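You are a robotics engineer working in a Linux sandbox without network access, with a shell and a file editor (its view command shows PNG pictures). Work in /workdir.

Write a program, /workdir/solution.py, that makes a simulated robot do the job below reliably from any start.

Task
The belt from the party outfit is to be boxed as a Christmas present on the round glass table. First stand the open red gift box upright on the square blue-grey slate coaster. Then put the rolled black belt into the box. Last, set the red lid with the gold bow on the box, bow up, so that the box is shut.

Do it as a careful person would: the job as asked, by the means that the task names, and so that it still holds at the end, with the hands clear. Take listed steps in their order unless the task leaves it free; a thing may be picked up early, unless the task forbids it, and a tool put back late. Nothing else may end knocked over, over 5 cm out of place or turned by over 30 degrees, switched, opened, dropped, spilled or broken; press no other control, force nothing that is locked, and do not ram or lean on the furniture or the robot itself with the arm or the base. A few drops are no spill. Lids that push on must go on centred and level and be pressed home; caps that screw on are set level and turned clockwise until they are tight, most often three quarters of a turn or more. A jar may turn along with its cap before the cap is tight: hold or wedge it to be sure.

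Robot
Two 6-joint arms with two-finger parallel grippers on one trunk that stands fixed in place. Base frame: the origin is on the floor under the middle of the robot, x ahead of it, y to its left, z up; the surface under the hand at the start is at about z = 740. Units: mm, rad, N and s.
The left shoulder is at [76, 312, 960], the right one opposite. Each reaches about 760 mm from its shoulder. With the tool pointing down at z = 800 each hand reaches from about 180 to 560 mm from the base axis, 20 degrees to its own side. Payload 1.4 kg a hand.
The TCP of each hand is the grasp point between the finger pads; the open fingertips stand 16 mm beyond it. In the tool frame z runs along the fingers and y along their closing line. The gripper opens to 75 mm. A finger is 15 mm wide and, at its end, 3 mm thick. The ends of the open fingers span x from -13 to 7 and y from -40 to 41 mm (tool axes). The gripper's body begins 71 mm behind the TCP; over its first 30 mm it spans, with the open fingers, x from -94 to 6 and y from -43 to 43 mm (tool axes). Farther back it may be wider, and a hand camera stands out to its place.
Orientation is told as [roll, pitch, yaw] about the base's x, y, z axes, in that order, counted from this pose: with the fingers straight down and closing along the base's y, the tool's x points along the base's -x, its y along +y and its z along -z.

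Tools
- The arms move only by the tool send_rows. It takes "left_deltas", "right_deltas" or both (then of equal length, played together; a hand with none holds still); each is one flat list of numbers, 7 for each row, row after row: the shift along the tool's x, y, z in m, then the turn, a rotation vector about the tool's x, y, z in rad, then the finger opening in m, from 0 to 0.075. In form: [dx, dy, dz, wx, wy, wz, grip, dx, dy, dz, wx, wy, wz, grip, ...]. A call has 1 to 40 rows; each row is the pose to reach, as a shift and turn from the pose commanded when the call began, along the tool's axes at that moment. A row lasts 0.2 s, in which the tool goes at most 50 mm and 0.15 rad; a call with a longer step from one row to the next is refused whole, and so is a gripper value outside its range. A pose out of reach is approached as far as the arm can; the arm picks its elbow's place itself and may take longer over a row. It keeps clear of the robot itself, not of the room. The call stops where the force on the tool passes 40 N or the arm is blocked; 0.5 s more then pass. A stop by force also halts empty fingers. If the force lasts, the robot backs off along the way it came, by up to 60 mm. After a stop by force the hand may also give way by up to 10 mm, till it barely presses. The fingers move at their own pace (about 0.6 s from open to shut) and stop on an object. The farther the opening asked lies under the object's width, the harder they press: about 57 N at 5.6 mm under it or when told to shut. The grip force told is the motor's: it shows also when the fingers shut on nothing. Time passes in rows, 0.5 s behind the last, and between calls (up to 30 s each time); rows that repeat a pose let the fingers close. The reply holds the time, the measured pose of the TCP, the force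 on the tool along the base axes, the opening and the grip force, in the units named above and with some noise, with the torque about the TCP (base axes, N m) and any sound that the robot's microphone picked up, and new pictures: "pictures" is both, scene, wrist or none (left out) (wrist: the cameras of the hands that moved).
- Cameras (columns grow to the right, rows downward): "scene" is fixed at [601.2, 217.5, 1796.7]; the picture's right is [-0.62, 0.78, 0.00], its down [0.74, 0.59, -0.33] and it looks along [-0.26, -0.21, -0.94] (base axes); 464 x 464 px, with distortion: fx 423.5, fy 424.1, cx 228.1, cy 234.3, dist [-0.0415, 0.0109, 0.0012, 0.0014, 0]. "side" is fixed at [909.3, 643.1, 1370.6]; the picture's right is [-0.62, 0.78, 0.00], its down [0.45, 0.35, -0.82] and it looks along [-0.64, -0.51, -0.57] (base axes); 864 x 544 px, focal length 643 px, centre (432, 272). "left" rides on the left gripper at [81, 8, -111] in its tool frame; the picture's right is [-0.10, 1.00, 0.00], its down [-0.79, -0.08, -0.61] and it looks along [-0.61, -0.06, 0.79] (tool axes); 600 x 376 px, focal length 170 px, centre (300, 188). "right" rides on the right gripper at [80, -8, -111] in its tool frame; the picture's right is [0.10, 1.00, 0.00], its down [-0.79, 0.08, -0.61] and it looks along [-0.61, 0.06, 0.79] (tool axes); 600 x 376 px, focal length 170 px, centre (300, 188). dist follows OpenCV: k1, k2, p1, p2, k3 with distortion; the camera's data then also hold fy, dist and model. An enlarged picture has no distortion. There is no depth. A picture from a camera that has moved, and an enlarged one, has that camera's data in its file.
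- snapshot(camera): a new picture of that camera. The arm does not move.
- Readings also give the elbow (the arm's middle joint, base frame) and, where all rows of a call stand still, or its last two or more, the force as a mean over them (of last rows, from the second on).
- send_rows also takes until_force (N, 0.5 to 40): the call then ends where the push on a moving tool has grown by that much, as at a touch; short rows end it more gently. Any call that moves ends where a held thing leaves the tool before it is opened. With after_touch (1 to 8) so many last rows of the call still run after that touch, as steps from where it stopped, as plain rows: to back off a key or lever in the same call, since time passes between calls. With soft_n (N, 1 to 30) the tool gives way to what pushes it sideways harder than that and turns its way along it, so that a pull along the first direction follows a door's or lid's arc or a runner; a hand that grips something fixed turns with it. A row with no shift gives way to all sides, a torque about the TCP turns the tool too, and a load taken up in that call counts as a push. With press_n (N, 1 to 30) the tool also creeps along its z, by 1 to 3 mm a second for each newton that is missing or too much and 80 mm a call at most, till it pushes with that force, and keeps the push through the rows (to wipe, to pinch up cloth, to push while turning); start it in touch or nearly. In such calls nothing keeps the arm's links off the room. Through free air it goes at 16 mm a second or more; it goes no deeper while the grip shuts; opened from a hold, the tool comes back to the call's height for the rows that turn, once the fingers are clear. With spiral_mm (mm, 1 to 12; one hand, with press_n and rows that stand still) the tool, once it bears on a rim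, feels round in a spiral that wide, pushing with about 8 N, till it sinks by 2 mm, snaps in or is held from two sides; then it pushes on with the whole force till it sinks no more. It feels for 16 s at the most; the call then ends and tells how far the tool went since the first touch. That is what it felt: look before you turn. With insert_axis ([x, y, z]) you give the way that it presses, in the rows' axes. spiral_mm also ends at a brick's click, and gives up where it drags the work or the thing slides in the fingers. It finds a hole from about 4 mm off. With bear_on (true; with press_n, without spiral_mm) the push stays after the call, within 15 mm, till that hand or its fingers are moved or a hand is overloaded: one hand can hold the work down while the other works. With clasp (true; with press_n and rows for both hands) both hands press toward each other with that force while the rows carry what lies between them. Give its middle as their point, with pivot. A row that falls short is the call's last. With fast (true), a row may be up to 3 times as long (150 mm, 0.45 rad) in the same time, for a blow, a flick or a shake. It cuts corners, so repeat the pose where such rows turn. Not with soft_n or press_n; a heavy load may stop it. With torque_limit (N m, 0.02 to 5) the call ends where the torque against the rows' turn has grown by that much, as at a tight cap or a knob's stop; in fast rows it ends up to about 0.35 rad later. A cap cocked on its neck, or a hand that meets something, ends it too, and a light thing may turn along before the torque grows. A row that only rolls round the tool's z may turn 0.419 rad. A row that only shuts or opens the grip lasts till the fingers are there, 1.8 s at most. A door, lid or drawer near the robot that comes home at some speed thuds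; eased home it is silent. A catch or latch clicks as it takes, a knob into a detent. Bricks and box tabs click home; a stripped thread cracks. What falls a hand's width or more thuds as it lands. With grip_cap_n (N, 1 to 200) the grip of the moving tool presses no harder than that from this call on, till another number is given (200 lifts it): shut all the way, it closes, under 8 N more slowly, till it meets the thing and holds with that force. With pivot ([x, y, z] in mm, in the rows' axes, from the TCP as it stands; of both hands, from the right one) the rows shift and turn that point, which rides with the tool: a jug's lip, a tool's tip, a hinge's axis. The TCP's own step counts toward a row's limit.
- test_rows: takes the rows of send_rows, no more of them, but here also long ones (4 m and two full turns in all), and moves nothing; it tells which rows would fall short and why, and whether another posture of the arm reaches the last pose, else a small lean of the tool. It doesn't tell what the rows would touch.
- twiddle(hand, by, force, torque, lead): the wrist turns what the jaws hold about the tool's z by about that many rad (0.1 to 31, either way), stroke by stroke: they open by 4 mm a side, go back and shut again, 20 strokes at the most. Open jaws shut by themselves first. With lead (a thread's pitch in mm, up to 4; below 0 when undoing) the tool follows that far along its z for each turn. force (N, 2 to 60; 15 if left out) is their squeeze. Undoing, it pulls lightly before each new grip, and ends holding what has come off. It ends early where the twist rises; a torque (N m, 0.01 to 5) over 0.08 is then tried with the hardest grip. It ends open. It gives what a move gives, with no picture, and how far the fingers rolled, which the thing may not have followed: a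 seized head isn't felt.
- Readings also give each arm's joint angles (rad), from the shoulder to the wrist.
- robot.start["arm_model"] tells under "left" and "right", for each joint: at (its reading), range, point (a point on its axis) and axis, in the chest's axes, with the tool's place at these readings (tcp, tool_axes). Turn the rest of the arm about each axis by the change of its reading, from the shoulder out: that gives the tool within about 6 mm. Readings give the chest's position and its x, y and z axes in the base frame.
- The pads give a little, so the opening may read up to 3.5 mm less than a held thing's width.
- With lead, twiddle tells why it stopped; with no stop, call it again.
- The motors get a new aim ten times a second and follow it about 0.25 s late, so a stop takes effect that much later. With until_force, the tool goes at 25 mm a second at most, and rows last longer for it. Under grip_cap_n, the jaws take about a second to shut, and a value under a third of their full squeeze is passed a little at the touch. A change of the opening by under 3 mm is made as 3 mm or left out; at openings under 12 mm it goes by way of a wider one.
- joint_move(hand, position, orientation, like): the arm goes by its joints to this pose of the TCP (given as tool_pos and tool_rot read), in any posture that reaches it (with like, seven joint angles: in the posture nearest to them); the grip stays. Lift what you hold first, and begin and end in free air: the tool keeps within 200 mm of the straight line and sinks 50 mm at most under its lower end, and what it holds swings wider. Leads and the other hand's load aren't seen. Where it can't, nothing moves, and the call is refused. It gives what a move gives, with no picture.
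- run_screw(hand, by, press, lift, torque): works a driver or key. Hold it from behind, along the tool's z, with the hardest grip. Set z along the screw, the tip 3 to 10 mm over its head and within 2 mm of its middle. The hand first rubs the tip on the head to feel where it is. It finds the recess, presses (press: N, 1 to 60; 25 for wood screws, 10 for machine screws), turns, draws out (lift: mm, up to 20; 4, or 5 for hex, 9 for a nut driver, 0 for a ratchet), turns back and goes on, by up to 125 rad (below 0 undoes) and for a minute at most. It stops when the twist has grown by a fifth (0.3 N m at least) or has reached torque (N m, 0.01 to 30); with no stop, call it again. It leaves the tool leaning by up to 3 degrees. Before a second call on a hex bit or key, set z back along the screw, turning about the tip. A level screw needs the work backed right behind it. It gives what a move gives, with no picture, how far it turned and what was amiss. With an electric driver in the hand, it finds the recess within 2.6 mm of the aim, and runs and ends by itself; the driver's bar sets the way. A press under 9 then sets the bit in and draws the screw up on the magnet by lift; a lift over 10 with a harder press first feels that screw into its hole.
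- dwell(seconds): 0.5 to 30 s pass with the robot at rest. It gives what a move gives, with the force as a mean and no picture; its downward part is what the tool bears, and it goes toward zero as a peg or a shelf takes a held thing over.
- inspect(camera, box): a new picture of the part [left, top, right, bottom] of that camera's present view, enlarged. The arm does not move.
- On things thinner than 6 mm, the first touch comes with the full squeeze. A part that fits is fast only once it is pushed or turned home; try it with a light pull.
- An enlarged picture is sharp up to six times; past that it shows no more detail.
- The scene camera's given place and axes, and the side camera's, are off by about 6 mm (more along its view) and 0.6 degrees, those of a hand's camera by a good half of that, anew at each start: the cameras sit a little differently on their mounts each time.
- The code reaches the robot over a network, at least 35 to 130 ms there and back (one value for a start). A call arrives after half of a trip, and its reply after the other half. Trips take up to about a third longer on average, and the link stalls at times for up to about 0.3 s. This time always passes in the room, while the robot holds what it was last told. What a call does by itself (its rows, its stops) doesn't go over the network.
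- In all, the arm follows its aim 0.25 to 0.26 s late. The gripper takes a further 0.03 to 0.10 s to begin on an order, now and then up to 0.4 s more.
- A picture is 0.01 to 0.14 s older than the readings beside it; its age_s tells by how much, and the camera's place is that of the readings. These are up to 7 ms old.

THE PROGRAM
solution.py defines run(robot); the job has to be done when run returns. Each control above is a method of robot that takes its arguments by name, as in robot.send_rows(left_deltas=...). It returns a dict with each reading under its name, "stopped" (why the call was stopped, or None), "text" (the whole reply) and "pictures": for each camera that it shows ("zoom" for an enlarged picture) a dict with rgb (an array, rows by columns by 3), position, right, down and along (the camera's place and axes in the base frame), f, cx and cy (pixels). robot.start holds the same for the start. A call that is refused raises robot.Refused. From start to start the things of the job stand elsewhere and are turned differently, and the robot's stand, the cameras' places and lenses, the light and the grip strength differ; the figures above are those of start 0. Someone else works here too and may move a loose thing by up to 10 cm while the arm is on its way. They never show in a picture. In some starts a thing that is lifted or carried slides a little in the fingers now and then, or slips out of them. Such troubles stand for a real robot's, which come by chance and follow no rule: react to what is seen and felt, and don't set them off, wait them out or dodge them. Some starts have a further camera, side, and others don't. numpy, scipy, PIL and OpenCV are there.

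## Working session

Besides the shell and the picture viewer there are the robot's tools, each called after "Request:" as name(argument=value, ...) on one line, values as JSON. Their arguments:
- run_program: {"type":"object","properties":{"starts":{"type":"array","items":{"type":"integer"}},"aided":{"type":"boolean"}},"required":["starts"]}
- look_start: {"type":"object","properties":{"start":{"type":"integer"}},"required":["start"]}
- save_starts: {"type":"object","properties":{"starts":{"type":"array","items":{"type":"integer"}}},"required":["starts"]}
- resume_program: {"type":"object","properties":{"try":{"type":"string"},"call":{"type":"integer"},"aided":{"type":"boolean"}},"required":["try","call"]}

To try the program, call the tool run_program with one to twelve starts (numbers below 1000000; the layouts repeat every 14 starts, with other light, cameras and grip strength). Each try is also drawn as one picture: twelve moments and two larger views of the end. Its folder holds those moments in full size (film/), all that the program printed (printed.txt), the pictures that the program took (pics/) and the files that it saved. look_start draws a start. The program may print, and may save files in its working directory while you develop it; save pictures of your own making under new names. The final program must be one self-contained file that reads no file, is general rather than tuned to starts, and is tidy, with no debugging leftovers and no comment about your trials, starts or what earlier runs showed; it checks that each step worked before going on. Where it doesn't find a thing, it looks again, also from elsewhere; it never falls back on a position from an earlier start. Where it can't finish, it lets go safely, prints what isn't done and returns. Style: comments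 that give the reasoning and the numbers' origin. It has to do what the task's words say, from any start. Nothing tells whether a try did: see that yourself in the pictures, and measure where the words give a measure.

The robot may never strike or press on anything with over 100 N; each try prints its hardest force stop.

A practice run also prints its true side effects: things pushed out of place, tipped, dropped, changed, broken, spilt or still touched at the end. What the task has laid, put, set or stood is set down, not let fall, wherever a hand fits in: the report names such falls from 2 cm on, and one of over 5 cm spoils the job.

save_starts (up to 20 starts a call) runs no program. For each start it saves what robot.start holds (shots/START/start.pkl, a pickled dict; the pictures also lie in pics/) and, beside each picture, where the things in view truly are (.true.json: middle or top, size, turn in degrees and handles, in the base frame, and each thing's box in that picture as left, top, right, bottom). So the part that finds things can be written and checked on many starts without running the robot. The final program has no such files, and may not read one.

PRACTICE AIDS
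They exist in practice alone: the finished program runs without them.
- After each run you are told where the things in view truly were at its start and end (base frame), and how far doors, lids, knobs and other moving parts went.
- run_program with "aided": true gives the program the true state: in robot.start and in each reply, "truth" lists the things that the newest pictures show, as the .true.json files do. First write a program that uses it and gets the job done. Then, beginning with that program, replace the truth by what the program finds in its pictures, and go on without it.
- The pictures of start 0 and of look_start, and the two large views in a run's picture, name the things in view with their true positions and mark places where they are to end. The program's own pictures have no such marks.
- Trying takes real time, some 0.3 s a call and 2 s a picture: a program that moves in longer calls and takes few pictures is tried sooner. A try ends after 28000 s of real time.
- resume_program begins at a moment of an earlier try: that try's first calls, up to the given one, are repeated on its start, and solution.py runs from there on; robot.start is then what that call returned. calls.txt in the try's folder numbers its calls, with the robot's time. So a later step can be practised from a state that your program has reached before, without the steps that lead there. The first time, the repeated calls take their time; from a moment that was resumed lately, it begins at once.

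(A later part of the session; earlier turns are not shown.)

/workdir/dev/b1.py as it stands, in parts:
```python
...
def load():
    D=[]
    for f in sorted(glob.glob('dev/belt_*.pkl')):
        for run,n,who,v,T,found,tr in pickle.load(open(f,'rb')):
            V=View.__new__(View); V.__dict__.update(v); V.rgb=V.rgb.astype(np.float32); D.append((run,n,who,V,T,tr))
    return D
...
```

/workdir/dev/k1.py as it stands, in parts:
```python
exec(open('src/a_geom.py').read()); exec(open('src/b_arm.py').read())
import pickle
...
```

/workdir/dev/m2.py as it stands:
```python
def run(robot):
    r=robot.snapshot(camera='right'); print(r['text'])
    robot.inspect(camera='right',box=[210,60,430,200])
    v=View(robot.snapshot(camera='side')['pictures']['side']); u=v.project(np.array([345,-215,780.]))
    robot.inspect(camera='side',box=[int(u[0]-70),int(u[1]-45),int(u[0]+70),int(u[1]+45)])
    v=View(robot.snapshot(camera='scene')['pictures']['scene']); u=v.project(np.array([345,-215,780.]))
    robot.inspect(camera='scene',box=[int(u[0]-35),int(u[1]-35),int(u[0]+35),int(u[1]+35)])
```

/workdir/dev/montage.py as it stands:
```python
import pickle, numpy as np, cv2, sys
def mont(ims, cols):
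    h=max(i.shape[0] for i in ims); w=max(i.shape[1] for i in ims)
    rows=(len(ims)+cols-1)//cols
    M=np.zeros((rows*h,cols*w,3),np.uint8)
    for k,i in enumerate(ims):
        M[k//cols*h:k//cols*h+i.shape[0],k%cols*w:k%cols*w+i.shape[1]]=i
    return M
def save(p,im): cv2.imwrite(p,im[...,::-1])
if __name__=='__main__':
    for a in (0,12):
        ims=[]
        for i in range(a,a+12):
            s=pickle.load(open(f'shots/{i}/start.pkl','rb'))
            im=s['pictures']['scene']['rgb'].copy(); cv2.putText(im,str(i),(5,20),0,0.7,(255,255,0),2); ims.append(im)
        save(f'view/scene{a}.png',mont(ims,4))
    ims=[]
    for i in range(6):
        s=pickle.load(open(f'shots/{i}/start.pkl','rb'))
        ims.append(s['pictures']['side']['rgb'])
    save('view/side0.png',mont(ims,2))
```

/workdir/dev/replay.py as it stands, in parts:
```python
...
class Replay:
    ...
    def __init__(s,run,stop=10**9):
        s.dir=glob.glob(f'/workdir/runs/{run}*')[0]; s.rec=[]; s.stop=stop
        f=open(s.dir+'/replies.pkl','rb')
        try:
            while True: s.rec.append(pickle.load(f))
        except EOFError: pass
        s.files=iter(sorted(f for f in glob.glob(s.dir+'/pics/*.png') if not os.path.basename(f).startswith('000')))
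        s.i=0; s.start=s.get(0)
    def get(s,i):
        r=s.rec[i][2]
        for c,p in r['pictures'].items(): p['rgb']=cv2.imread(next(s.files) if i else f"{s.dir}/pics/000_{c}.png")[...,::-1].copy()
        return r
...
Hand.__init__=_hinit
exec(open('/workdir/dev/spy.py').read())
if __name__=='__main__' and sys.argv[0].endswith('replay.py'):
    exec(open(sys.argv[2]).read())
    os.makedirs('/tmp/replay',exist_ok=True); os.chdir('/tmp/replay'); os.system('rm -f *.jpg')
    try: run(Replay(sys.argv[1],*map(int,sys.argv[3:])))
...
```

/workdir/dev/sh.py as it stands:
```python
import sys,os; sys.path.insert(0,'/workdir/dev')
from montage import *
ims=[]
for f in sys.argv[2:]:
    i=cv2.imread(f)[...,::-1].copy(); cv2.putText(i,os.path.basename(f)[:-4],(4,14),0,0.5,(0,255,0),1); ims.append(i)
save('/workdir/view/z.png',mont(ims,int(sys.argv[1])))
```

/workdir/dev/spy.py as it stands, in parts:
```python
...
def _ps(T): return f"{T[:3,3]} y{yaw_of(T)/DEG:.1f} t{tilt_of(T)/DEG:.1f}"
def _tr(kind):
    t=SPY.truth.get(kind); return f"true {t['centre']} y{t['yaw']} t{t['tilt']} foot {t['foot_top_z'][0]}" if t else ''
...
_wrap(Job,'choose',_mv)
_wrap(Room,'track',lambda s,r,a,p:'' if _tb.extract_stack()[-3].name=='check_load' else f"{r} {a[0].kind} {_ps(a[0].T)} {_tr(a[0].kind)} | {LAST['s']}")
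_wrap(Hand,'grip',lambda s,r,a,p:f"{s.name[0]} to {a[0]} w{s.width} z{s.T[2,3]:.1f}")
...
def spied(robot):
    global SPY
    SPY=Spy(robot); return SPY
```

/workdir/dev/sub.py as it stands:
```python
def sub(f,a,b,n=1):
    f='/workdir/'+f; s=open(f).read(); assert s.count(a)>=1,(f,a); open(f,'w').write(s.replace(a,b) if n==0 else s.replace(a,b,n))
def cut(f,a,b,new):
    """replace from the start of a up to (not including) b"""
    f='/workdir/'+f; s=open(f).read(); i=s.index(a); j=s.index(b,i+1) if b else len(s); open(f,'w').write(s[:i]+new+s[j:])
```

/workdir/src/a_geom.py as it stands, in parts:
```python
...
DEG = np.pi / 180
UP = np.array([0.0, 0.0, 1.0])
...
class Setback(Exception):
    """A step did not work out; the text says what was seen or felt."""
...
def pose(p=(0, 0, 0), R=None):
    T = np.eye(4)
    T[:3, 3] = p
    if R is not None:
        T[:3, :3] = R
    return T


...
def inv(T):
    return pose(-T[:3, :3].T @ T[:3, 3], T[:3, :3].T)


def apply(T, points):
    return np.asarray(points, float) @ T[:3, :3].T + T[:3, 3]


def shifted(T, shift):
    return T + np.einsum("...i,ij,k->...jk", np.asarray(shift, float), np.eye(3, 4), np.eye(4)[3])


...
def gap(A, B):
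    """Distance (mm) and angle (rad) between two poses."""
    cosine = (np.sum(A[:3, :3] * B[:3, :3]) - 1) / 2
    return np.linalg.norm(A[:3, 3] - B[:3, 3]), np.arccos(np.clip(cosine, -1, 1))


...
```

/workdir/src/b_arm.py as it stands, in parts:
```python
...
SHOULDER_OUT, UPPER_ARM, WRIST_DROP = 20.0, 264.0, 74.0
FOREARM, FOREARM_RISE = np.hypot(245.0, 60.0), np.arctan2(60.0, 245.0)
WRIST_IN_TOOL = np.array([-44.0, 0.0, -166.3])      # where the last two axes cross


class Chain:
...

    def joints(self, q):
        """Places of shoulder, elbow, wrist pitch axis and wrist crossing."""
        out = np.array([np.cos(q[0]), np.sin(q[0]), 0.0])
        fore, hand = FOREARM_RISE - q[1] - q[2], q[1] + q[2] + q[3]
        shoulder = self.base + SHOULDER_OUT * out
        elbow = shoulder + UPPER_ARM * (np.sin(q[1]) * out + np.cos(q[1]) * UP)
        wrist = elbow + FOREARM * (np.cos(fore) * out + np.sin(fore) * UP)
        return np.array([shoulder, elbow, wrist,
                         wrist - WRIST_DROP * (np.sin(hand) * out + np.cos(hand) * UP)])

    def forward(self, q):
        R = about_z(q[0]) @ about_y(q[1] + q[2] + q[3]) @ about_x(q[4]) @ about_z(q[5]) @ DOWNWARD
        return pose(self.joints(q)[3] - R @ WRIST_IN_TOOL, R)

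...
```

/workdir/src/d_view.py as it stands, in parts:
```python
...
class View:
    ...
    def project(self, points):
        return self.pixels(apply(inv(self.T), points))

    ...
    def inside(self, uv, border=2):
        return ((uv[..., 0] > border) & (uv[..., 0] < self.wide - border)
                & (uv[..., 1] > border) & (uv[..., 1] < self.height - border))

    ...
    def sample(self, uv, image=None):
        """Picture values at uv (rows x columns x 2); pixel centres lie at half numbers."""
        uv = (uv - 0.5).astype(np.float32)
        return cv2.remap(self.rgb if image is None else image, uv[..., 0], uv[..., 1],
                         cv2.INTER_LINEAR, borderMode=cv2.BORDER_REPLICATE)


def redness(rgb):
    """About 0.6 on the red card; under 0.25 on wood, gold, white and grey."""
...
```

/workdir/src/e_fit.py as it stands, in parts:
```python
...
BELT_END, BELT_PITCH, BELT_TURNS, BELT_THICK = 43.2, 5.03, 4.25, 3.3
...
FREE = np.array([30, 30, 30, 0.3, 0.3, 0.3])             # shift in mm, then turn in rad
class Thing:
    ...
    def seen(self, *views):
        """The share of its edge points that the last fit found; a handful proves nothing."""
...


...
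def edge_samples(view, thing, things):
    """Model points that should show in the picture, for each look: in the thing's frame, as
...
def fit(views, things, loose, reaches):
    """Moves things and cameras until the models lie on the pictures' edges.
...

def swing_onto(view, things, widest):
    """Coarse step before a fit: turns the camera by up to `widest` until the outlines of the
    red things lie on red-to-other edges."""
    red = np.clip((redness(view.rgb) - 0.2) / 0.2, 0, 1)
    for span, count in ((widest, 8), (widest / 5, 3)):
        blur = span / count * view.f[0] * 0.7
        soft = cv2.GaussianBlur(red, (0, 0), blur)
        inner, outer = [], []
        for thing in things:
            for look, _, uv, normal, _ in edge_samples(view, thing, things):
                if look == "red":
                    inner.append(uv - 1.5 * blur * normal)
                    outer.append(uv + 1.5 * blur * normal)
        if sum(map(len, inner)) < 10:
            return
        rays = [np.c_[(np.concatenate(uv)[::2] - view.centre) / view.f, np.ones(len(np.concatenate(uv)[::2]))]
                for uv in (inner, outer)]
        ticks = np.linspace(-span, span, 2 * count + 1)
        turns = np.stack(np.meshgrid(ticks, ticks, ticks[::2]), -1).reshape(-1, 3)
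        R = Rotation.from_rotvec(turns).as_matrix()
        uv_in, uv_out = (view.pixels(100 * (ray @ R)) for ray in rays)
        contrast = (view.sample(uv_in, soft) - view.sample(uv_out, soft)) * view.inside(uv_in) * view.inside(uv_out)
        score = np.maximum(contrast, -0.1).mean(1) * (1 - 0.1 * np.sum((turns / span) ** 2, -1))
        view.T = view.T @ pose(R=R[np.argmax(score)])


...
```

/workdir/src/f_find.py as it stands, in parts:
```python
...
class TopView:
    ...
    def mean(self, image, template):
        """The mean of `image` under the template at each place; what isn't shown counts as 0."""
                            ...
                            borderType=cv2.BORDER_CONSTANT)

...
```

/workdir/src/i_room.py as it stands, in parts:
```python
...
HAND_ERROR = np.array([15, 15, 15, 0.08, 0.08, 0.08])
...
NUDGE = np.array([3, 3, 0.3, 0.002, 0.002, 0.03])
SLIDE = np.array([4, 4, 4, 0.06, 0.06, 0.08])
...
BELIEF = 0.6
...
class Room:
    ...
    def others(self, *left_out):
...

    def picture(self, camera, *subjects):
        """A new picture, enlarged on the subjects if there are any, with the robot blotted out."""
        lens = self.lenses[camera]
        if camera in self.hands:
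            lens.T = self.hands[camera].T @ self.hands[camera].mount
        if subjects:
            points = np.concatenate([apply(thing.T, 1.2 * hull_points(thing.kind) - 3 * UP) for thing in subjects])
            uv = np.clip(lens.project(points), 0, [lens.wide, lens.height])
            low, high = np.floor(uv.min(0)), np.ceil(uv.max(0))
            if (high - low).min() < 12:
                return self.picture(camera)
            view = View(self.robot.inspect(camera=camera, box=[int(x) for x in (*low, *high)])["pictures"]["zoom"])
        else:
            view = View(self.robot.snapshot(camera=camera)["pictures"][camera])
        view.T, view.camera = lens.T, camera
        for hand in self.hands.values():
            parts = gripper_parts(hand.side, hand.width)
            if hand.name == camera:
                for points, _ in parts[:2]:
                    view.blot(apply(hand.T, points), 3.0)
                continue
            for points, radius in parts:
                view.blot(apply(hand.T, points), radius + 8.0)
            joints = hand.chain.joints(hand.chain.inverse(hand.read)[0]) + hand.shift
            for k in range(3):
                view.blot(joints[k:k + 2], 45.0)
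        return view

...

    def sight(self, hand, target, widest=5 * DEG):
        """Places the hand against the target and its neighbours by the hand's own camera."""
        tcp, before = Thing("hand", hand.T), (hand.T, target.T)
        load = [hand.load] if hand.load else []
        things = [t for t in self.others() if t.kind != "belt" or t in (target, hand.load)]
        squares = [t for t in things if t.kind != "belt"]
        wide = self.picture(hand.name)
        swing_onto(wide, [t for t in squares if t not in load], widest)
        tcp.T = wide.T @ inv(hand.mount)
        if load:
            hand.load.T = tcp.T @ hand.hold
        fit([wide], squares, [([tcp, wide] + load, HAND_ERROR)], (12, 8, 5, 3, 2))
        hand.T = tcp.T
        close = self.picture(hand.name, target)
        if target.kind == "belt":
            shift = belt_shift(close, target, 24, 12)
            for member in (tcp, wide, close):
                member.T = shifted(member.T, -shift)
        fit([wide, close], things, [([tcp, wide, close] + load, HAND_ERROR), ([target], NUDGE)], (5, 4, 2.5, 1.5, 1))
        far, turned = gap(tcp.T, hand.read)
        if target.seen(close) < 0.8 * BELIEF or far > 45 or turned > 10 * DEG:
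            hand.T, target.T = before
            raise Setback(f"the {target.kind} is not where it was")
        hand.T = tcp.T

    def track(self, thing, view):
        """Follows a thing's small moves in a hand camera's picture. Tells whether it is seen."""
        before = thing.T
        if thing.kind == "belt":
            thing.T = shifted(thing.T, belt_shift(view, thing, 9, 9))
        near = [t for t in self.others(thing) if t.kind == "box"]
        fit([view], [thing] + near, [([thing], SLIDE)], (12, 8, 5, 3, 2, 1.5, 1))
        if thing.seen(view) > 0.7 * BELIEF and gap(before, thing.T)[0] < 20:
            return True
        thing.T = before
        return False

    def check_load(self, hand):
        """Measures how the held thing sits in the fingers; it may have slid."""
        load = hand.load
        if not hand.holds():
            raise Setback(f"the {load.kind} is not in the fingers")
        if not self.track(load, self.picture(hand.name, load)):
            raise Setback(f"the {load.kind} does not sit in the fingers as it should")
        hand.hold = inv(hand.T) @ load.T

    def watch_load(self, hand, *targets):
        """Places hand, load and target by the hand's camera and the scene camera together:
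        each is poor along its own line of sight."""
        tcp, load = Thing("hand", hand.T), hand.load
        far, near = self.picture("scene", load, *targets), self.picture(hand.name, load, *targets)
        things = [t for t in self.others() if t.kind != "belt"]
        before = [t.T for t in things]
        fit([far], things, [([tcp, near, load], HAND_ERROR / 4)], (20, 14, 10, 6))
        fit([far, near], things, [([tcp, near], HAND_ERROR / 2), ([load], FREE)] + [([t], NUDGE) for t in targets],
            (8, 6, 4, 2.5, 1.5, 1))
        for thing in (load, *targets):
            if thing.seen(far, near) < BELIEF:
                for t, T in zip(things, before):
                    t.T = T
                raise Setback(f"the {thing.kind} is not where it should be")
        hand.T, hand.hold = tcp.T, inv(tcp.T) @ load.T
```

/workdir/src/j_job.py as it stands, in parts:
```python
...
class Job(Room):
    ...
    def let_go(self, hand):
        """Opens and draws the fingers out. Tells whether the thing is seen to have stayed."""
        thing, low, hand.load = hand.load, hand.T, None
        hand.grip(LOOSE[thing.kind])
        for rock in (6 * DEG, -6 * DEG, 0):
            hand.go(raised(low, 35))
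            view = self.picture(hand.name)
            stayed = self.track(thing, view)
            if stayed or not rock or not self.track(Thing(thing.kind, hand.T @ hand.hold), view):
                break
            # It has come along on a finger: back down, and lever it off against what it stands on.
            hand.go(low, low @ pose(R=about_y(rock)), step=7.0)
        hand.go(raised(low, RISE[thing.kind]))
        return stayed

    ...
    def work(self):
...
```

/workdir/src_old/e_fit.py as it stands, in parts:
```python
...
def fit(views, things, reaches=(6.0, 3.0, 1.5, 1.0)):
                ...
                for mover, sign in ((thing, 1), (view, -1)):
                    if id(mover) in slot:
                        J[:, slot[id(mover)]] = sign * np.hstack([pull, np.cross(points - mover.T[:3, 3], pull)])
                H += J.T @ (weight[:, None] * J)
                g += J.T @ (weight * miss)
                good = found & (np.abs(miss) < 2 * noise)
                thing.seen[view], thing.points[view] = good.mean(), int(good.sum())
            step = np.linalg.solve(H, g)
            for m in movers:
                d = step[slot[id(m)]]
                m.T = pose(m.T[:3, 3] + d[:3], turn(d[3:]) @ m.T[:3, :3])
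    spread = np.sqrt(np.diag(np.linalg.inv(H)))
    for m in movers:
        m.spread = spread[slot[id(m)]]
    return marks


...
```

View /workdir/view/z.png

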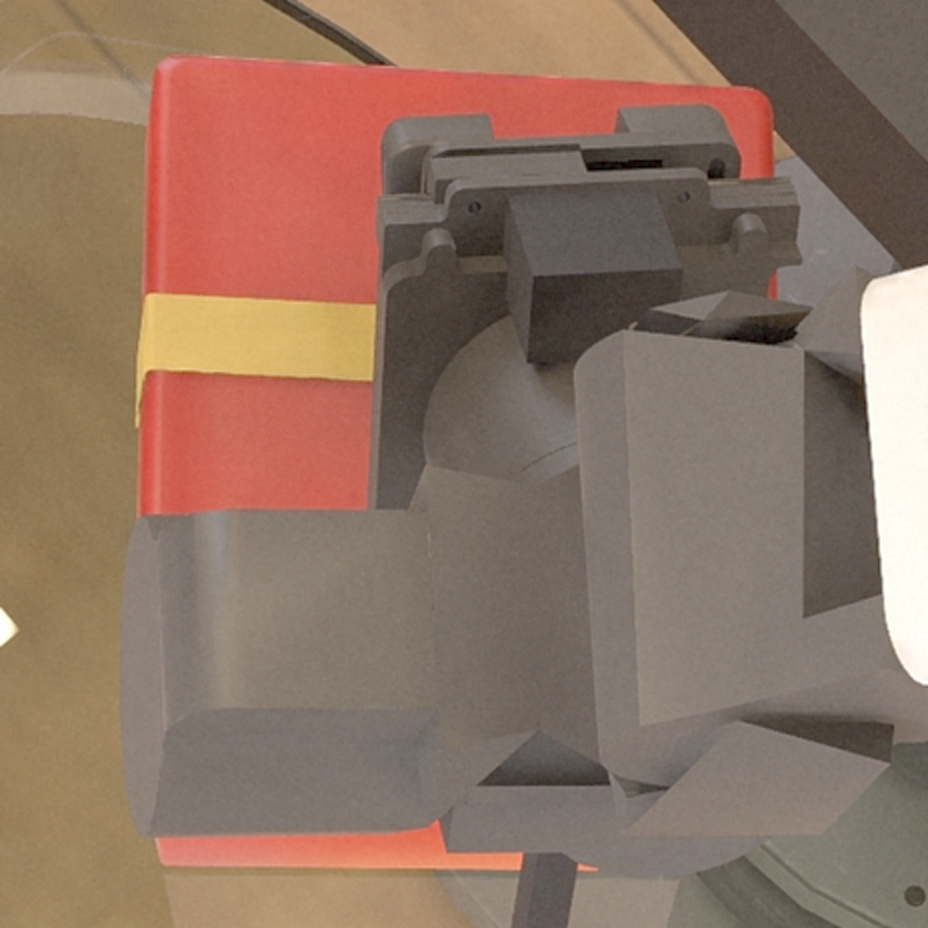

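```bash
cd /workdir && cp -r src /tmp/src_023 && cp -r src dev/src_023 && python3 - <<'E'
exec(open('dev/sub.py').read())
cut('src/b_arm.py','    def joints(self, q):','    def forward','''    def joints(self, q):
        """Places of shoulder, elbow, wrist pitch axis, wrist crossing and swing motor."""
        out = np.array([np.cos(q[0]), np.sin(q[0]), 0.0])
        fore, hand = FOREARM_RISE - q[1] - q[2], q[1] + q[2] + q[3]
        shoulder = self.base + SHOULDER_OUT * out
        elbow = shoulder + UPPER_ARM * (np.sin(q[1]) * out + np.cos(q[1]) * UP)
        wrist = elbow + FOREARM * (np.cos(fore) * out + np.sin(fore) * UP)
        crossing = wrist - WRIST_DROP * (np.sin(hand) * out + np.cos(hand) * UP)
        return np.array([shoulder, elbow, wrist, crossing, crossing + MOTOR_OUT * (np.cos(hand) * out - np.sin(hand) * UP)])

''')
sub('src/b_arm.py','''# where the last two axes cross
''','''# where the last two axes cross
MOTOR_OUT = 65.0                                    # from the scene camera's pictures
''')
sub('src/i_room.py','for k in range(3):\n                view.blot','for k in range(4):\n                view.blot')
cut('src/e_fit.py','def swing_onto',None,'''def jog(views, things, members, frame, spans):
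    """Coarse step before a fit: moves the members as one until the outlines of the red things
    lie on red-to-other edges. A wide grid of motions is tried, then a fine one; `spans` gives
    their size along and about the axes of `frame`, three of them at most."""
    for size, count in ((1.0, 7), (0.2, 3)):
        ticks = np.linspace(-1, 1, 2 * count + 1)
        grid = np.stack(np.meshgrid(*[ticks if span else [0.0] for span in spans]), -1).reshape(-1, 6)
        R, shift = Rotation.from_rotvec(size * (grid * spans)[:, 3:]).as_matrix(), size * (grid * spans)[:, None, :3]
        nearest, score = np.abs(grid).sum(1) < 1.5 / count, np.zeros(len(grid))
        for view, thing in product(views, things):
            if (view in members) == (thing in members):
                continue
            for _, local, uv, normal, _ in (s for s in edge_samples(view, thing, things) if s[0] == "red"):
                points, normal = apply(inv(frame) @ thing.T, local[::2]), normal[::2]
                points = points @ R.transpose(0, 2, 1) + shift if thing in members else (points - shift) @ R
                moved = view.project(apply(frame, points))
                # Blurred by about one step of the grid, no edge can fall between two steps.
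                blur = 1 + 0.6 * np.median(np.linalg.norm(moved[nearest] - uv[::2], axis=-1), axis=1).max()
                soft = cv2.GaussianBlur(np.clip((redness(view.rgb) - 0.2) / 0.2, 0, 1), (0, 0), blur)
                inner, outer = moved - 1.5 * blur * normal, moved + 1.5 * blur * normal
                contrast = (view.sample(inner, soft) - view.sample(outer, soft)) * view.inside(inner) * view.inside(outer)
                score += np.maximum(contrast, -0.1).sum(1)
        best = np.argmax((np.maximum(score, 0) + 1) * (1 - 0.1 * np.sum(grid ** 2, -1)))
        motion = frame @ pose(shift[best, 0], R[best]) @ inv(frame)
        for m in members:
            m.T = motion @ m.T


def belt_shifts(view, belt, reach, rise):
    """The few shifts, up to `reach` sideways and `rise` up or down, that lay the belt's lines
    and outline best on the picture's."""
    light = cv2.GaussianBlur(np.log(view.rgb.mean(-1) + 15), (0, 0), 1.2)
    ticks = [np.arange(-int(far / 1.5), int(far / 1.5) + 1) * 1.5 for far in (reach, reach, rise)]
    shifts = np.stack(np.meshgrid(*ticks), -1).reshape(-1, 3)
    score = -0.02 * np.linalg.norm(shifts, axis=1)
    for look, local, _, normal, scale in edge_samples(view, belt, []):
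        if look != "wire":
            uv = view.project(apply(belt.T, local[::2]) + shifts[:, None])
            step = (normal * scale[:, None])[::2] * (BELT_PITCH / 2 if look == "line" else 1.2)
            inner, middle, outer = (view.sample(uv + k * step, light) for k in (-1, 0, 1))
            contrast = middle - (inner + outer) / 2 if look == "line" else outer - inner
            score += (np.clip(contrast, -0.15, 0.15) * view.inside(uv)).sum(1)
    for _ in range(4):
        best = shifts[np.argmax(score)]
        score[np.linalg.norm(shifts - best, axis=1) < 4] = -np.inf
        yield best


def fit_belt(views, things, loose, reaches, belt, reach, rise):
    """A spiral also fits one turn off, though only half as well. So `fit` is tried from
    several shifts of the first loose group, judged in the last view."""
    firsts = [(m, m.T) for members, _ in loose for m in members]
    carried = loose[0][0]

    def attempt(shift):
        for m, T in firsts:
            m.T = shifted(T, shift * (m in carried) * (1 if belt in carried else -1))
        fit(views, things, loose, reaches)
        return belt.seen(views[-1])

    tried = []
    for shift in [np.zeros(3), *belt_shifts(views[-1], belt, reach, rise)]:
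        tried.append((attempt(shift), shift))
        if tried[-1][0] > 0.82:
            return
    attempt(max(tried, key=lambda t: t[0])[1])
''')
cut('src/i_room.py','    def sight(','    def check_load','''    def sight(self, hand, target, widest=5 * DEG):
        """Places the hand against the target and its neighbours by the hand's own camera."""
        tcp, before = Thing("hand", hand.T), (hand.T, target.T)
        things = [t for t in self.others() if t.kind != "belt" or t in (target, hand.load)]
        squares = [t for t in things if t.kind != "belt"]
        wide = self.picture(hand.name)
        riders = [tcp, wide] + ([hand.load] if hand.load else [])
        jog([wide], squares, riders, wide.T, [0, 0, 0, widest, widest, widest])
        fit([wide], squares, [(riders, HAND_ERROR)], (12, 8, 5, 3, 2))
        hand.T = tcp.T
        close = self.picture(hand.name, target)
        task = [wide, close], things, [(riders + [close], HAND_ERROR), ([target], NUDGE)], (5, 4, 2.5, 1.5, 1)
        if target.kind == "belt":
            fit_belt(*task, target, 24, 12)
        else:
            fit(*task)
        far, turned = gap(tcp.T, hand.read)
        if target.seen(close) < (1.1 if target.kind == "belt" else 0.9) * BELIEF or far > 45 or turned > 10 * DEG:
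            hand.T, target.T = before
            raise Setback(f"the {target.kind} is not where it was")
        hand.T = tcp.T

    def track(self, hand, thing, view, slide=0.0):
        """Follows a thing in a hand camera's picture: its small moves and, if it isn't seen
        so, a longer slide along the pads. Tells whether it is seen."""
        before = thing.T
        things = [thing] + [t for t in self.others(thing) if t.kind == "box" != thing.kind]
        task = [view], things, [([thing], SLIDE)], (12, 8, 5, 3, 2, 1.5, 1)
        if thing.kind == "belt":
            fit_belt(*task, thing, 9, 9 + slide / 4)
        else:
            fit(*task)
            if slide and thing.seen(view) < BELIEF:
                tried = thing.T, thing.seen(view)
                thing.T = before
                jog([view], things, [thing], hand.T, [slide, 0, slide, 0, 0.25, 0])
                fit(*task)
                if thing.seen(view) < tried[1]:
                    thing.T = before
                    fit(*task)
        if thing.seen(view) > 0.7 * BELIEF and gap(before, thing.T)[0] < 20 + slide:
            return True
        thing.T = before
        return False

''')
sub('src/i_room.py','self.track(load, self.picture(hand.name, load))','self.track(hand, load, self.picture(hand.name, load), 21.0)')
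sub('src/j_job.py','self.track(thing, view)','self.track(hand, thing, view)')
sub('src/j_job.py','self.track(Thing(','self.track(hand, Thing(')
sub('src/i_room.py','''        fit([far], things, [([tcp, near, load], HAND_ERROR / 4)], (20, 14, 10, 6))
''','''        jog([far, near], things, [tcp, near, load], pose(), [28, 28, 14, 0, 0, 0])
''')
sub('dev/spy.py',"f\"{r} {a[0].kind} {_ps(a[0].T)} {_tr(a[0].kind)} | {LAST['s']}\")","f\"{r} {a[1].kind} {_ps(a[1].T)} {_tr(a[1].kind)} | {LAST['s']}\")")
open('dev/m2.py','w').write('''def run(robot):
    try: Job(spied(robot)).work()
    except Setback as e: print('GAVE UP',e)
''')
E
for s in 8 12 3 10; do (time python3 dev/replay.py 023_start$s dev/m2.py) > /tmp/r$s.txt 2>&1; cp -r /tmp/replay /tmp/replay_$s; echo == $s; grep -v " go " /tmp/r$s.txt | tail -9 | cut -c1-260; done
```

```text
== 8
 41 grip l to 0.0 w2.1 z825.7
 42 check_load d [0.6 0.  0.2] [ 0.2 -0.1 -0. ] w2.1 | box:43of43 [741.2 212.8 740.6] y33.5 t0.4 true [737.0, 213.0, 789.0] y-56.0 t0 foot 740.0
 44 check_load d [-0.2  0.   0. ] [0.  0.1 0.3] w2.1 | box:44of44 [732.5 213.1 747.5] y33.8 t2.3 true [730.0, 213.0, 795.0] y-56.0 t2 foot 743.0
 47 check_load d [ -1.  -18.3 -10.4] [-7.5  0.4  1. ] w2.1 | box:52of70 [398.7 261.3 758.8] y150.2 t7.2 true [384.0, 237.0, 794.0] y62.0 t1 foot 744.0
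DIVERGED at 53 inspect recorded snapshot

real	0m10.457s
user	0m10.391s
sys	0m0.150s
== 12
 18 find belt [ 334.6 -245.4  740. ] y89.5 t0.0 true [321.0, -220.0, 759.0] y89.0 t1 foot 739.0
 18 choose box left c0.7 pitch 50 m0.49/0.50 skew 0 seat [396.8 117.5 744. ] y51.1 t0.0
 21 sight SETBACK the box is not where it was | lid:76of82/0of0 box:77of166/87of166
Setback: the box is not where it was.
DIVERGED at 23 inspect recorded snapshot

real	0m7.147s
user	0m7.243s
sys	0m0.105s
== 3
126 check_load d [-0.1  0.   0.2] [ 0.   0.1 -0.1] w16.6 | lid:134of142 [638.8 -88.5 747. ] y121.8 t1.5 true [636.0, -91.0, 771.0] y121.0 t2 foot 743.0
129 check_load d [ 0.3  0.5 -0.1] [ 0.2 -0.1 -1.2] w16.4 | lid:135of141 box:18of60 [295.2 -17.  874. ] y47.7 t8.9 true [287.0, -21.0, 903.0] y49.0 t9 foot 862.0
131 watch_load l dE [-0.9 -5.5  2.3] 1.1 E [ 2.5  0.3 -1.8] [-0.1  0.2 -2.3] | lid:58of58/133of138 box:0of0/36of59 sp [1.5 1.  0.7 1.  1.1 0.8]
      load [293.9 -22.7 876.4] y48.7 t8.3 true [287.0, -21.0, 903.0] y49.0 t9 foot 862.0 | box [303.8 -17.7 743.9] y-40.5 t0.0 true [301.0, -16.0, 793.0] y49.0 t0 foot 744.0 | rel [ -4.3 -10.2 132.5] y89.2 t8.3
DIVERGED at 137 inspect recorded snapshot

real	0m15.942s
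user	0m15.805s
sys	0m0.413s
== 10
147 check_load d [ 0.   0.1 -0. ] [-0.2 -0.1  0.2] w16.6 | lid:84of109 box:0of24 [407.4 119.  813.2] y50.5 t0.2 true [413.0, 122.0, 842.0] y-130.0 t0 foot 815.0
148 grip r to 50.0 w50.0 z857.8
150 track True lid [405.3 120.3 813.9] y50.2 t0.4 true [413.0, 122.0, 841.0] y-130.0 t0 foot 815.0 | lid:134of158 box:0of8
153 examine lid scene [406.3 121.4 808.1] y50.4 t0.4 | lid:46of90 box:2of78
153 find lid [406.9 118.3 815.1] y50.3 t0.0 true [413.0, 122.0, 841.0] y-130.0 t0 foot 815.0

real	0m17.256s
user	0m17.026s
sys	0m0.481s
```

```bash
cd /workdir && ls /tmp/replay_8 /tmp/replay_12 | tr '\n' ' ' && python3 dev/sh.py 3 /tmp/replay_8/o047.jpg /tmp/replay_12/o020.jpg /tmp/replay_12/o021.jpg /tmp/replay_3/o130.jpg /tmp/replay_3/o131.jpg runs/023_start8/o032.jpg; grep -v " go " /tmp/r10.txt | sed -n '/^ 6[0-9] /p' | cut -c1-250; grep -n "^ *2[0-9] " runs/023_start12/log.txt | cut -c1-250
```

```text
/tmp/replay_12: log.txt o004.jpg o006.jpg o008.jpg o010.jpg o012.jpg o014.jpg o015.jpg o016.jpg o017.jpg o018.jpg o020.jpg o021.jpg  /tmp/replay_8: log.txt o004.jpg o006.jpg o008.jpg o010.jpg o012.jpg o014.jpg o015.jpg o016.jpg o017.jpg o018.jpg o020.jpg o021.jpg o024.jpg o025.jpg o027.jpg o028.jpg o029.jpg o031.jpg o032.jpg o034.jpg o035.jpg o042.jpg o044.jpg o047.jpg  61 examine belt scene [ 409.2 -223.2  742.3] y-46.0 t0.3 | bel:183of207
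 61 find belt [ 409.1 -223.2  740. ] y-45.9 t0.0 true [428.0, -233.0, 759.0] y-46.0 t1 foot 739.0
 61 choose belt right c3.5 pitch 25 m0.34/0.65 skew 0 seat [411.4 113.4 748. ] y93.2 t0.0
 64 sight r dE [-6.1 -4.6 -1.2] 2.0 E [-6.1 -4.6 -1.2] [-0.7  1.7  0.7] | lid:0of6/0of0 bel:146of178/240of254 sp [3.  3.  0.4 0.3 0.3 1.6]
 64 choose belt right c3.5 pitch 25 m0.32/0.64 skew 0 seat [411.4 113.4 748. ] y93.2 t0.0
 67 sight r dE [-1.4  1.3  0.1] 0.5 E [-7.5 -3.3 -1.2] [-0.4  1.5  1.1] | lid:10of10/0of0 bel:152of184/233of248 sp [2.5 2.5 0.4 0.3 0.2 0.6]
30: 21 sight l dE [ 6.5 -2.9 -0. ] 2.8 E [ 6.5 -2.9 -0. ] [-2.4  0.3  1.4] | lid:76of82/0of0 box:77of165/87of165 sp [1.1 2.1 0.8 0.2 0.4 0.2]
31: 21 choose box left c0.7 pitch 50 m0.53/0.47 skew 0 seat [396.8 117.5 744. ] y51.1 t0.0
32: 22 go l err [-1.5  0.3 -2.9] 0.1 F[ 2.4 -0.8  1.1]
33: 24 sight l dE [ 5.3 -6.1 -7.8] 2.1 E [11.9 -9.  -7.8] [-1.2  1.8  0.6] | lid:80of91/0of0 box:117of156/137of156 sp [1.  1.7 0.3 0.1 0.2 0.3]
34: 25 go l err [-1.6 -0.8 -5. ] 0.7 F[11.5 -2.7 -0.2]
35: 26 go l err [-1.   0.7 -4. ] 0.5 F[ 4.  -2.2 -0.9]
36: 27 go l err [-0.7 -0.2 -1.5] 0.3 F[10.9 -2.8 -1.6]
37: 28 go l err [0.3 0.4 2.1] 0.2 F[ 5.5 -1.6 -1.9]
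38: 29 go l err [ 1.  -0.   3.6] 0.5 F[0.5 0.4 1.8]
```

View /workdir/view/z.png

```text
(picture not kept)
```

```bash
cd /workdir && python3 - <<'E'
exec(open('dev/sub.py').read())
cut('src/e_fit.py','def jog',None,'''def fit_best(views, things, loose, reaches, judge, starts):
    """Tries `fit` from one start after the other, till `judge` gives a good share, and keeps
    the best. A start is a motion of the first loose group."""
    firsts, tried = [(m, m.T) for members, _ in loose for m in members], []
    for motion in starts:
        for m in loose[0][0]:
            m.T = motion @ m.T
        fit(views, things, loose, reaches)
        if judge() > 0.8:
            return
        tried.append((judge(), [(m, m.T) for m, _ in firsts]))
        for m, T in firsts:
            m.T = T
    for m, T in max(tried, key=lambda t: t[0])[1]:
        m.T = T
    fit(views, things, loose, reaches[-1:])


def jog(views, things, members, frame, searches):
    """A start for a fit: the motion of the members that lays the red things' outlines on
    red-to-other edges. Each search is a wide grid and then a fine one, and is given by how far
    it goes along and about the axes of `frame`, three of the six at most."""
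    firsts, total = [m.T for m in members], pose()
    reds = {view: np.clip((redness(view.rgb) - 0.2) / 0.2, 0, 1) for view in views}
    for spans, (size, count) in product(searches, ((1.0, 7), (0.2, 3))):
        ticks = np.linspace(-1, 1, 2 * count + 1)
        grid = np.stack(np.meshgrid(*[ticks if span else [0.0] for span in spans]), -1).reshape(-1, 6)
        R, shift = Rotation.from_rotvec(size * (grid * spans)[:, 3:]).as_matrix(), size * (grid * spans)[:, None, :3]
        nearest, score = np.abs(grid).sum(1) < 1.5 / count, np.zeros(len(grid))
        for view, thing in product(views, things):
            if (view in members) == (thing in members):
                continue
            for _, local, uv, normal, _ in (s for s in edge_samples(view, thing, things) if s[0] == "red"):
                points, normal = apply(inv(frame) @ thing.T, local[::2]), normal[::2]
                points = points @ R.transpose(0, 2, 1) + shift if thing in members else (points - shift) @ R
                moved = view.project(apply(frame, points))
                # Blurred by about one step of the grid, no edge can fall between two steps.
                blur = 1 + 0.6 * np.median(np.linalg.norm(moved[nearest] - uv[::2], axis=-1), axis=1).max()
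                soft = cv2.GaussianBlur(reds[view], (0, 0), blur)
                inner, outer = moved - 1.5 * blur * normal, moved + 1.5 * blur * normal
                contrast = (view.sample(inner, soft) - view.sample(outer, soft)) * view.inside(inner) * view.inside(outer)
                score += np.maximum(contrast, -0.1).sum(1)
        best = np.argmax((np.maximum(score, 0) + 1) * (1 - 0.1 * np.sum(grid ** 2, -1)))
        total = frame @ pose(shift[best, 0], R[best]) @ inv(frame) @ total
        for m, T in zip(members, firsts):
            m.T = total @ T
    for m, T in zip(members, firsts):
        m.T = T
    return total


def belt_shifts(view, belt, reach, rise):
    """Starts for a fit, as a spiral also fits one turn off, though only half as well: no shift,
    then those up to `reach` sideways and `rise` up or down that suit the picture best."""
    yield pose()
    light = cv2.GaussianBlur(np.log(view.rgb.mean(-1) + 15), (0, 0), 1.2)
    ticks = [np.arange(-int(far / 1.5), int(far / 1.5) + 1) * 1.5 for far in (reach, reach, rise)]
    shifts = np.stack(np.meshgrid(*ticks), -1).reshape(-1, 3)
    score = -0.02 * np.linalg.norm(shifts, axis=1)
    for look, local, _, normal, scale in edge_samples(view, belt, []):
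        if look != "wire":
            uv = view.project(apply(belt.T, local[::2]) + shifts[:, None])
            step = (normal * scale[:, None])[::2] * (BELT_PITCH / 2 if look == "line" else 1.2)
            inner, middle, outer = (view.sample(uv + k * step, light) for k in (-1, 0, 1))
            contrast = middle - (inner + outer) / 2 if look == "line" else outer - inner
            score += (np.clip(contrast, -0.15, 0.15) * view.inside(uv)).sum(1)
    for _ in range(4):
        best = shifts[np.argmax(score)]
        score[np.linalg.norm(shifts - best, axis=1) < 4] = -np.inf
        yield pose(best)
''')
cut('src/i_room.py','    def sight(','    def check_load','''    def sight(self, hand, target, widest=5 * DEG):
        """Places the hand against the target and its neighbours by the hand's own camera."""
        tcp, before = Thing("hand", hand.T), (hand.T, target.T)
        things = [t for t in self.others() if t.kind != "belt" or t in (target, hand.load)]
        squares = [t for t in things if t.kind != "belt"]
        wide = self.picture(hand.name)
        riders = [tcp, wide] + ([hand.load] if hand.load else [])
        swing, shift = [0, 0, 0, widest, widest, widest], [14, 14, 14, 0, 0, 0]
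        orders = [[swing]] if target.kind == "belt" else [[swing], [swing, shift, swing], [shift, swing], []]
        fit_best([wide], squares, [(riders, HAND_ERROR)], (12, 8, 5, 3, 2),
                 lambda: target.kind == "belt" or target.seen(wide) + 0.1,
                 (jog([wide], squares, riders, wide.T, order) for order in orders))
        hand.T = tcp.T
        close = self.picture(hand.name, target)
        starts = map(inv, belt_shifts(close, target, 24, 12)) if target.kind == "belt" else [pose()]
        fit_best([wide, close], things, [(riders + [close], HAND_ERROR), ([target], NUDGE)], (5, 4, 2.5, 1.5, 1),
                 lambda: target.seen(close), starts)
        far, turned = gap(tcp.T, hand.read)
        if target.seen(close) < (0.65 if target.kind == "belt" else 0.5) or far > 45 or turned > 10 * DEG:
            hand.T, target.T = before
            raise Setback(f"the {target.kind} is not where it was")
        hand.T = tcp.T

    def track(self, hand, thing, view, slide=0.0):
        """Follows a thing in a hand camera's picture: its small moves, else a slide straight
        down, else any slide along the pads. Tells whether it is seen."""
        before = thing.T
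        things = [thing] + [t for t in self.others(thing) if t.kind == "box" != thing.kind]
        searches = [(hand.T, []), (pose(), [[0, 0, slide, 0, 0, 0]]), (hand.T, [[slide, 0, slide, 0, 0.25, 0]])]
        starts = (jog([view], things, [thing], *search) for search in searches[:3 if slide else 1])
        if thing.kind == "belt":
            starts = belt_shifts(view, thing, 9, 9 + slide / 4)
        fit_best([view], things, [([thing], SLIDE)], (12, 8, 5, 3, 2, 1.5, 1), lambda: thing.seen(view), starts)
        if thing.seen(view) > 0.7 * BELIEF and gap(before, thing.T)[0] < 20 + slide:
            return True
        thing.T = before
        return False

''')
cut('src/i_room.py','        before = [t.T for t in things]\n        jog',None,'''        before, riders = [t.T for t in things], [tcp, near, load]
        shift, swing = [28, 28, 14, 0, 0, 0], [0, 0, 0, 0.1, 0.1, 0.1]

        def share():
            return min(thing.seen(far, near) for thing in (load, *targets))

        fit_best([far, near], things, [(riders, HAND_ERROR / 2), ([load], SLIDE * 2)] + [([t], NUDGE) for t in targets],
                 (8, 6, 4, 2.5, 1.5, 1), share,
                 (jog([far, near], things, riders, hand.T, order) for order in ([], [shift], [shift, swing])))
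        if share() < 0.85 * BELIEF:
            for t, T in zip(things, before):
                t.T = T
            raise Setback(f"the {' or the '.join(t.kind for t in (load, *targets))} is not where it should be")
        hand.T, hand.hold = tcp.T, inv(tcp.T) @ load.T
''')
E
grep -n "slot\b" src/e_fit.py; sed -n '/def watch_load/,$p' src/i_room.py
```

```text
248:    slot = {id(m): k for k, (members, _) in enumerate(loose) for m in members}
276:                    if id(member) in slot:
277:                        k = slot[id(member)]
    def watch_load(self, hand, *targets):
        """Places hand, load and target by the hand's camera and the scene camera together:
        each is poor along its own line of sight."""
        tcp, load = Thing("hand", hand.T), hand.load
        far, near = self.picture("scene", load, *targets), self.picture(hand.name, load, *targets)
        things = [t for t in self.others() if t.kind != "belt"]
        before, riders = [t.T for t in things], [tcp, near, load]
        shift, swing = [28, 28, 14, 0, 0, 0], [0, 0, 0, 0.1, 0.1, 0.1]

        def share():
            return min(thing.seen(far, near) for thing in (load, *targets))

        fit_best([far, near], things, [(riders, HAND_ERROR / 2), ([load], SLIDE * 2)] + [([t], NUDGE) for t in targets],
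                 (8, 6, 4, 2.5, 1.5, 1), share,
                 (jog([far, near], things, riders, hand.T, order) for order in ([], [shift], [shift, swing])))
        if share() < 0.85 * BELIEF:
            for t, T in zip(things, before):
                t.T = T
            raise Setback(f"the {' or the '.join(t.kind for t in (load, *targets))} is not where it should be")
        hand.T, hand.hold = tcp.T, inv(tcp.T) @ load.T
```

```bash
cd /workdir && python3 - <<'E'
exec(open('dev/sub.py').read())
sub('src/e_fit.py','''def fit_best(views, things, loose, reaches, judge, starts):
    """Tries `fit` from one start after the other, till `judge` gives a good share, and keeps
    the best. A start is a motion of the first loose group."""''','''def fit_best(views, things, loose, reaches, judge, movers, starts):
    """Tries `fit` from one start after the other, till `judge` gives a good share, and keeps
    the best. A start is a motion of the movers."""''')
sub('src/e_fit.py','for m in loose[0][0]:\n            m.T = motion','for m in movers:\n            m.T = motion')
sub('src/i_room.py','''target.seen(wide) + 0.1,
                 (jog''','''target.seen(wide) + 0.1,
                 riders, (jog''')
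sub('src/i_room.py','lambda: target.seen(close), starts)','lambda: target.seen(close), riders + [close], starts)')
sub('src/i_room.py','lambda: thing.seen(view), starts)','lambda: thing.seen(view), [thing], starts)')
sub('src/i_room.py','[(riders, HAND_ERROR / 2), ([load], SLIDE * 2)]','[([tcp, near], HAND_ERROR / 2), ([load], FREE)]')
sub('src/i_room.py','''1.5, 1), share,
''','''1.5, 1), share, riders,
''')
E
cat > dev/rall.sh <<'E'
#!/bin/bash
# rall.sh RUN start... : replays, 2 at a time, to /tmp/r<start>.txt
cd /workdir; r=$1; shift
printf '%s\n' "$@" | xargs -P2 -I{} sh -c "OMP_NUM_THREADS=1 RDIR=/tmp/replay_{} python3 dev/replay.py ${r}_start{}/ dev/m2.py > /tmp/r{}.txt 2>&1"
E
chmod +x dev/rall.sh
python3 - <<'E'
exec(open('/workdir/dev/sub.py').read())
sub('dev/replay.py',"os.makedirs('/tmp/replay',exist_ok=True); os.chdir('/tmp/replay')","_d=os.environ.get('RDIR','/tmp/replay'); os.makedirs(_d,exist_ok=True); os.chdir(_d)")
sub('dev/replay.py',"glob.glob(f'/workdir/runs/{run}*')[0]","glob.glob(f'/workdir/runs/{run}'+('' if run.endswith('/') else '*'))[0]")
E
time dev/rall.sh 023 3 5 7 8 9 10 11 12 13 14 15 16; for s in 3 5 7 8 9 10 11 12 13 14 15 16; do echo == $s; grep -E "SETBACK|DIVERG|Error|Traceback" /tmp/r$s.txt | cut -c1-220; done; grep -E "^ 47 " /tmp/r8.txt; grep -E -A1 "^( 21|116) " /tmp/r12.txt | cut -c1-250;  grep -E "^ 65 " /tmp/r16.txt
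```

```text
== 3
 62 go SETBACK the right arm was stopped (stopped in row 11 (right hand): the held thing left the tool; the commanded pose is now the measured one) | bel:188of197
DIVERGED at 137 inspect recorded snapshot
== 5
== 7
 98 sight SETBACK the lid is not where it was | lid:49of173/49of173
== 8
 21 sight SETBACK the box is not where it was | lid:0of14/0of14 box:85of204/81of205
DIVERGED at 53 inspect recorded snapshot
== 9
 95 sight SETBACK the lid is not where it was | lid:41of137/37of128
== 10
 54 sight SETBACK the belt is not where it was | lid:156of190/0of0 box:136of156/0of0 bel:54of205/51of264 coa:2of6/0of0
== 11
 28 sight SETBACK the box is not where it was | lid:30of98/28of98 box:41of220/37of220
DIVERGED at 54 snapshot recorded inspect
== 12
DIVERGED at 121 inspect recorded snapshot
== 13
 21 sight SETBACK the box is not where it was | box:107of110/106of110
== 14
== 15
 21 sight SETBACK the box is not where it was | lid:22of190/16of125 box:18of226/13of226 coa:7of35/6of32
== 16
 47 check_load d [ -0.5   0.  -20.3] [-0.2 -0.  -0.2] w2.1 | box:47of47 [388.9 245.8 748.9] y148.9 t0.6 true [384.0, 237.0, 794.0] y62.0 t1 foot 744.0
 21 sight l dE [11.8 -6.3 -7. ] 2.2 E [11.8 -6.3 -7. ] [-1.4  1.6  0.6] | lid:75of82/0of0 box:104of157/154of157 sp [0.9 1.7 0.4 0.1 0.2 0.2]
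 21 choose box left c0.6 pitch 45 m0.49/0.52 skew 0 seat [396.8 117.5 744. ] y51.1 t0.0
 22 go l err [ 5.7 -3.9 -9.9] 3.8 F[ 2.4 -0.8  1.1]
--
116 watch_load r dE [ 10.5 -17.   -7.2] 4.9 E [ 20.2 -25.3 -11.7] [-0.7  4.1 -2.2] | lid:66of68/117of140 box:59of63/45of45 sp [1.2 0.9 1.5 0.5 0.5 0.3]
      load [398.4  95.8 868.6] y51.2 t10.4 true [383.0, 109.0, 895.0] y-129.0 t11 foot 853.0 | box [396.1 117.  743.9] y50.9 t0.0 true [386.0, 127.0, 793.0] y-39.0 t0 foot 744.0 | rel [-14.9 -15.1 124.7] y0.3 t10.4
 65 check_load d [ 3.8 -1.1  3.6] [1.6 0.7 0. ] w36.7 | bel:131of218 [ 466.7 -222.1  759.1] y-114.1 t0.5 true [458.0, -238.0, 774.0] y-114.0 t2 foot 751.0
real	1m46.852s
user	3m20.688s
sys	0m4.223s
```

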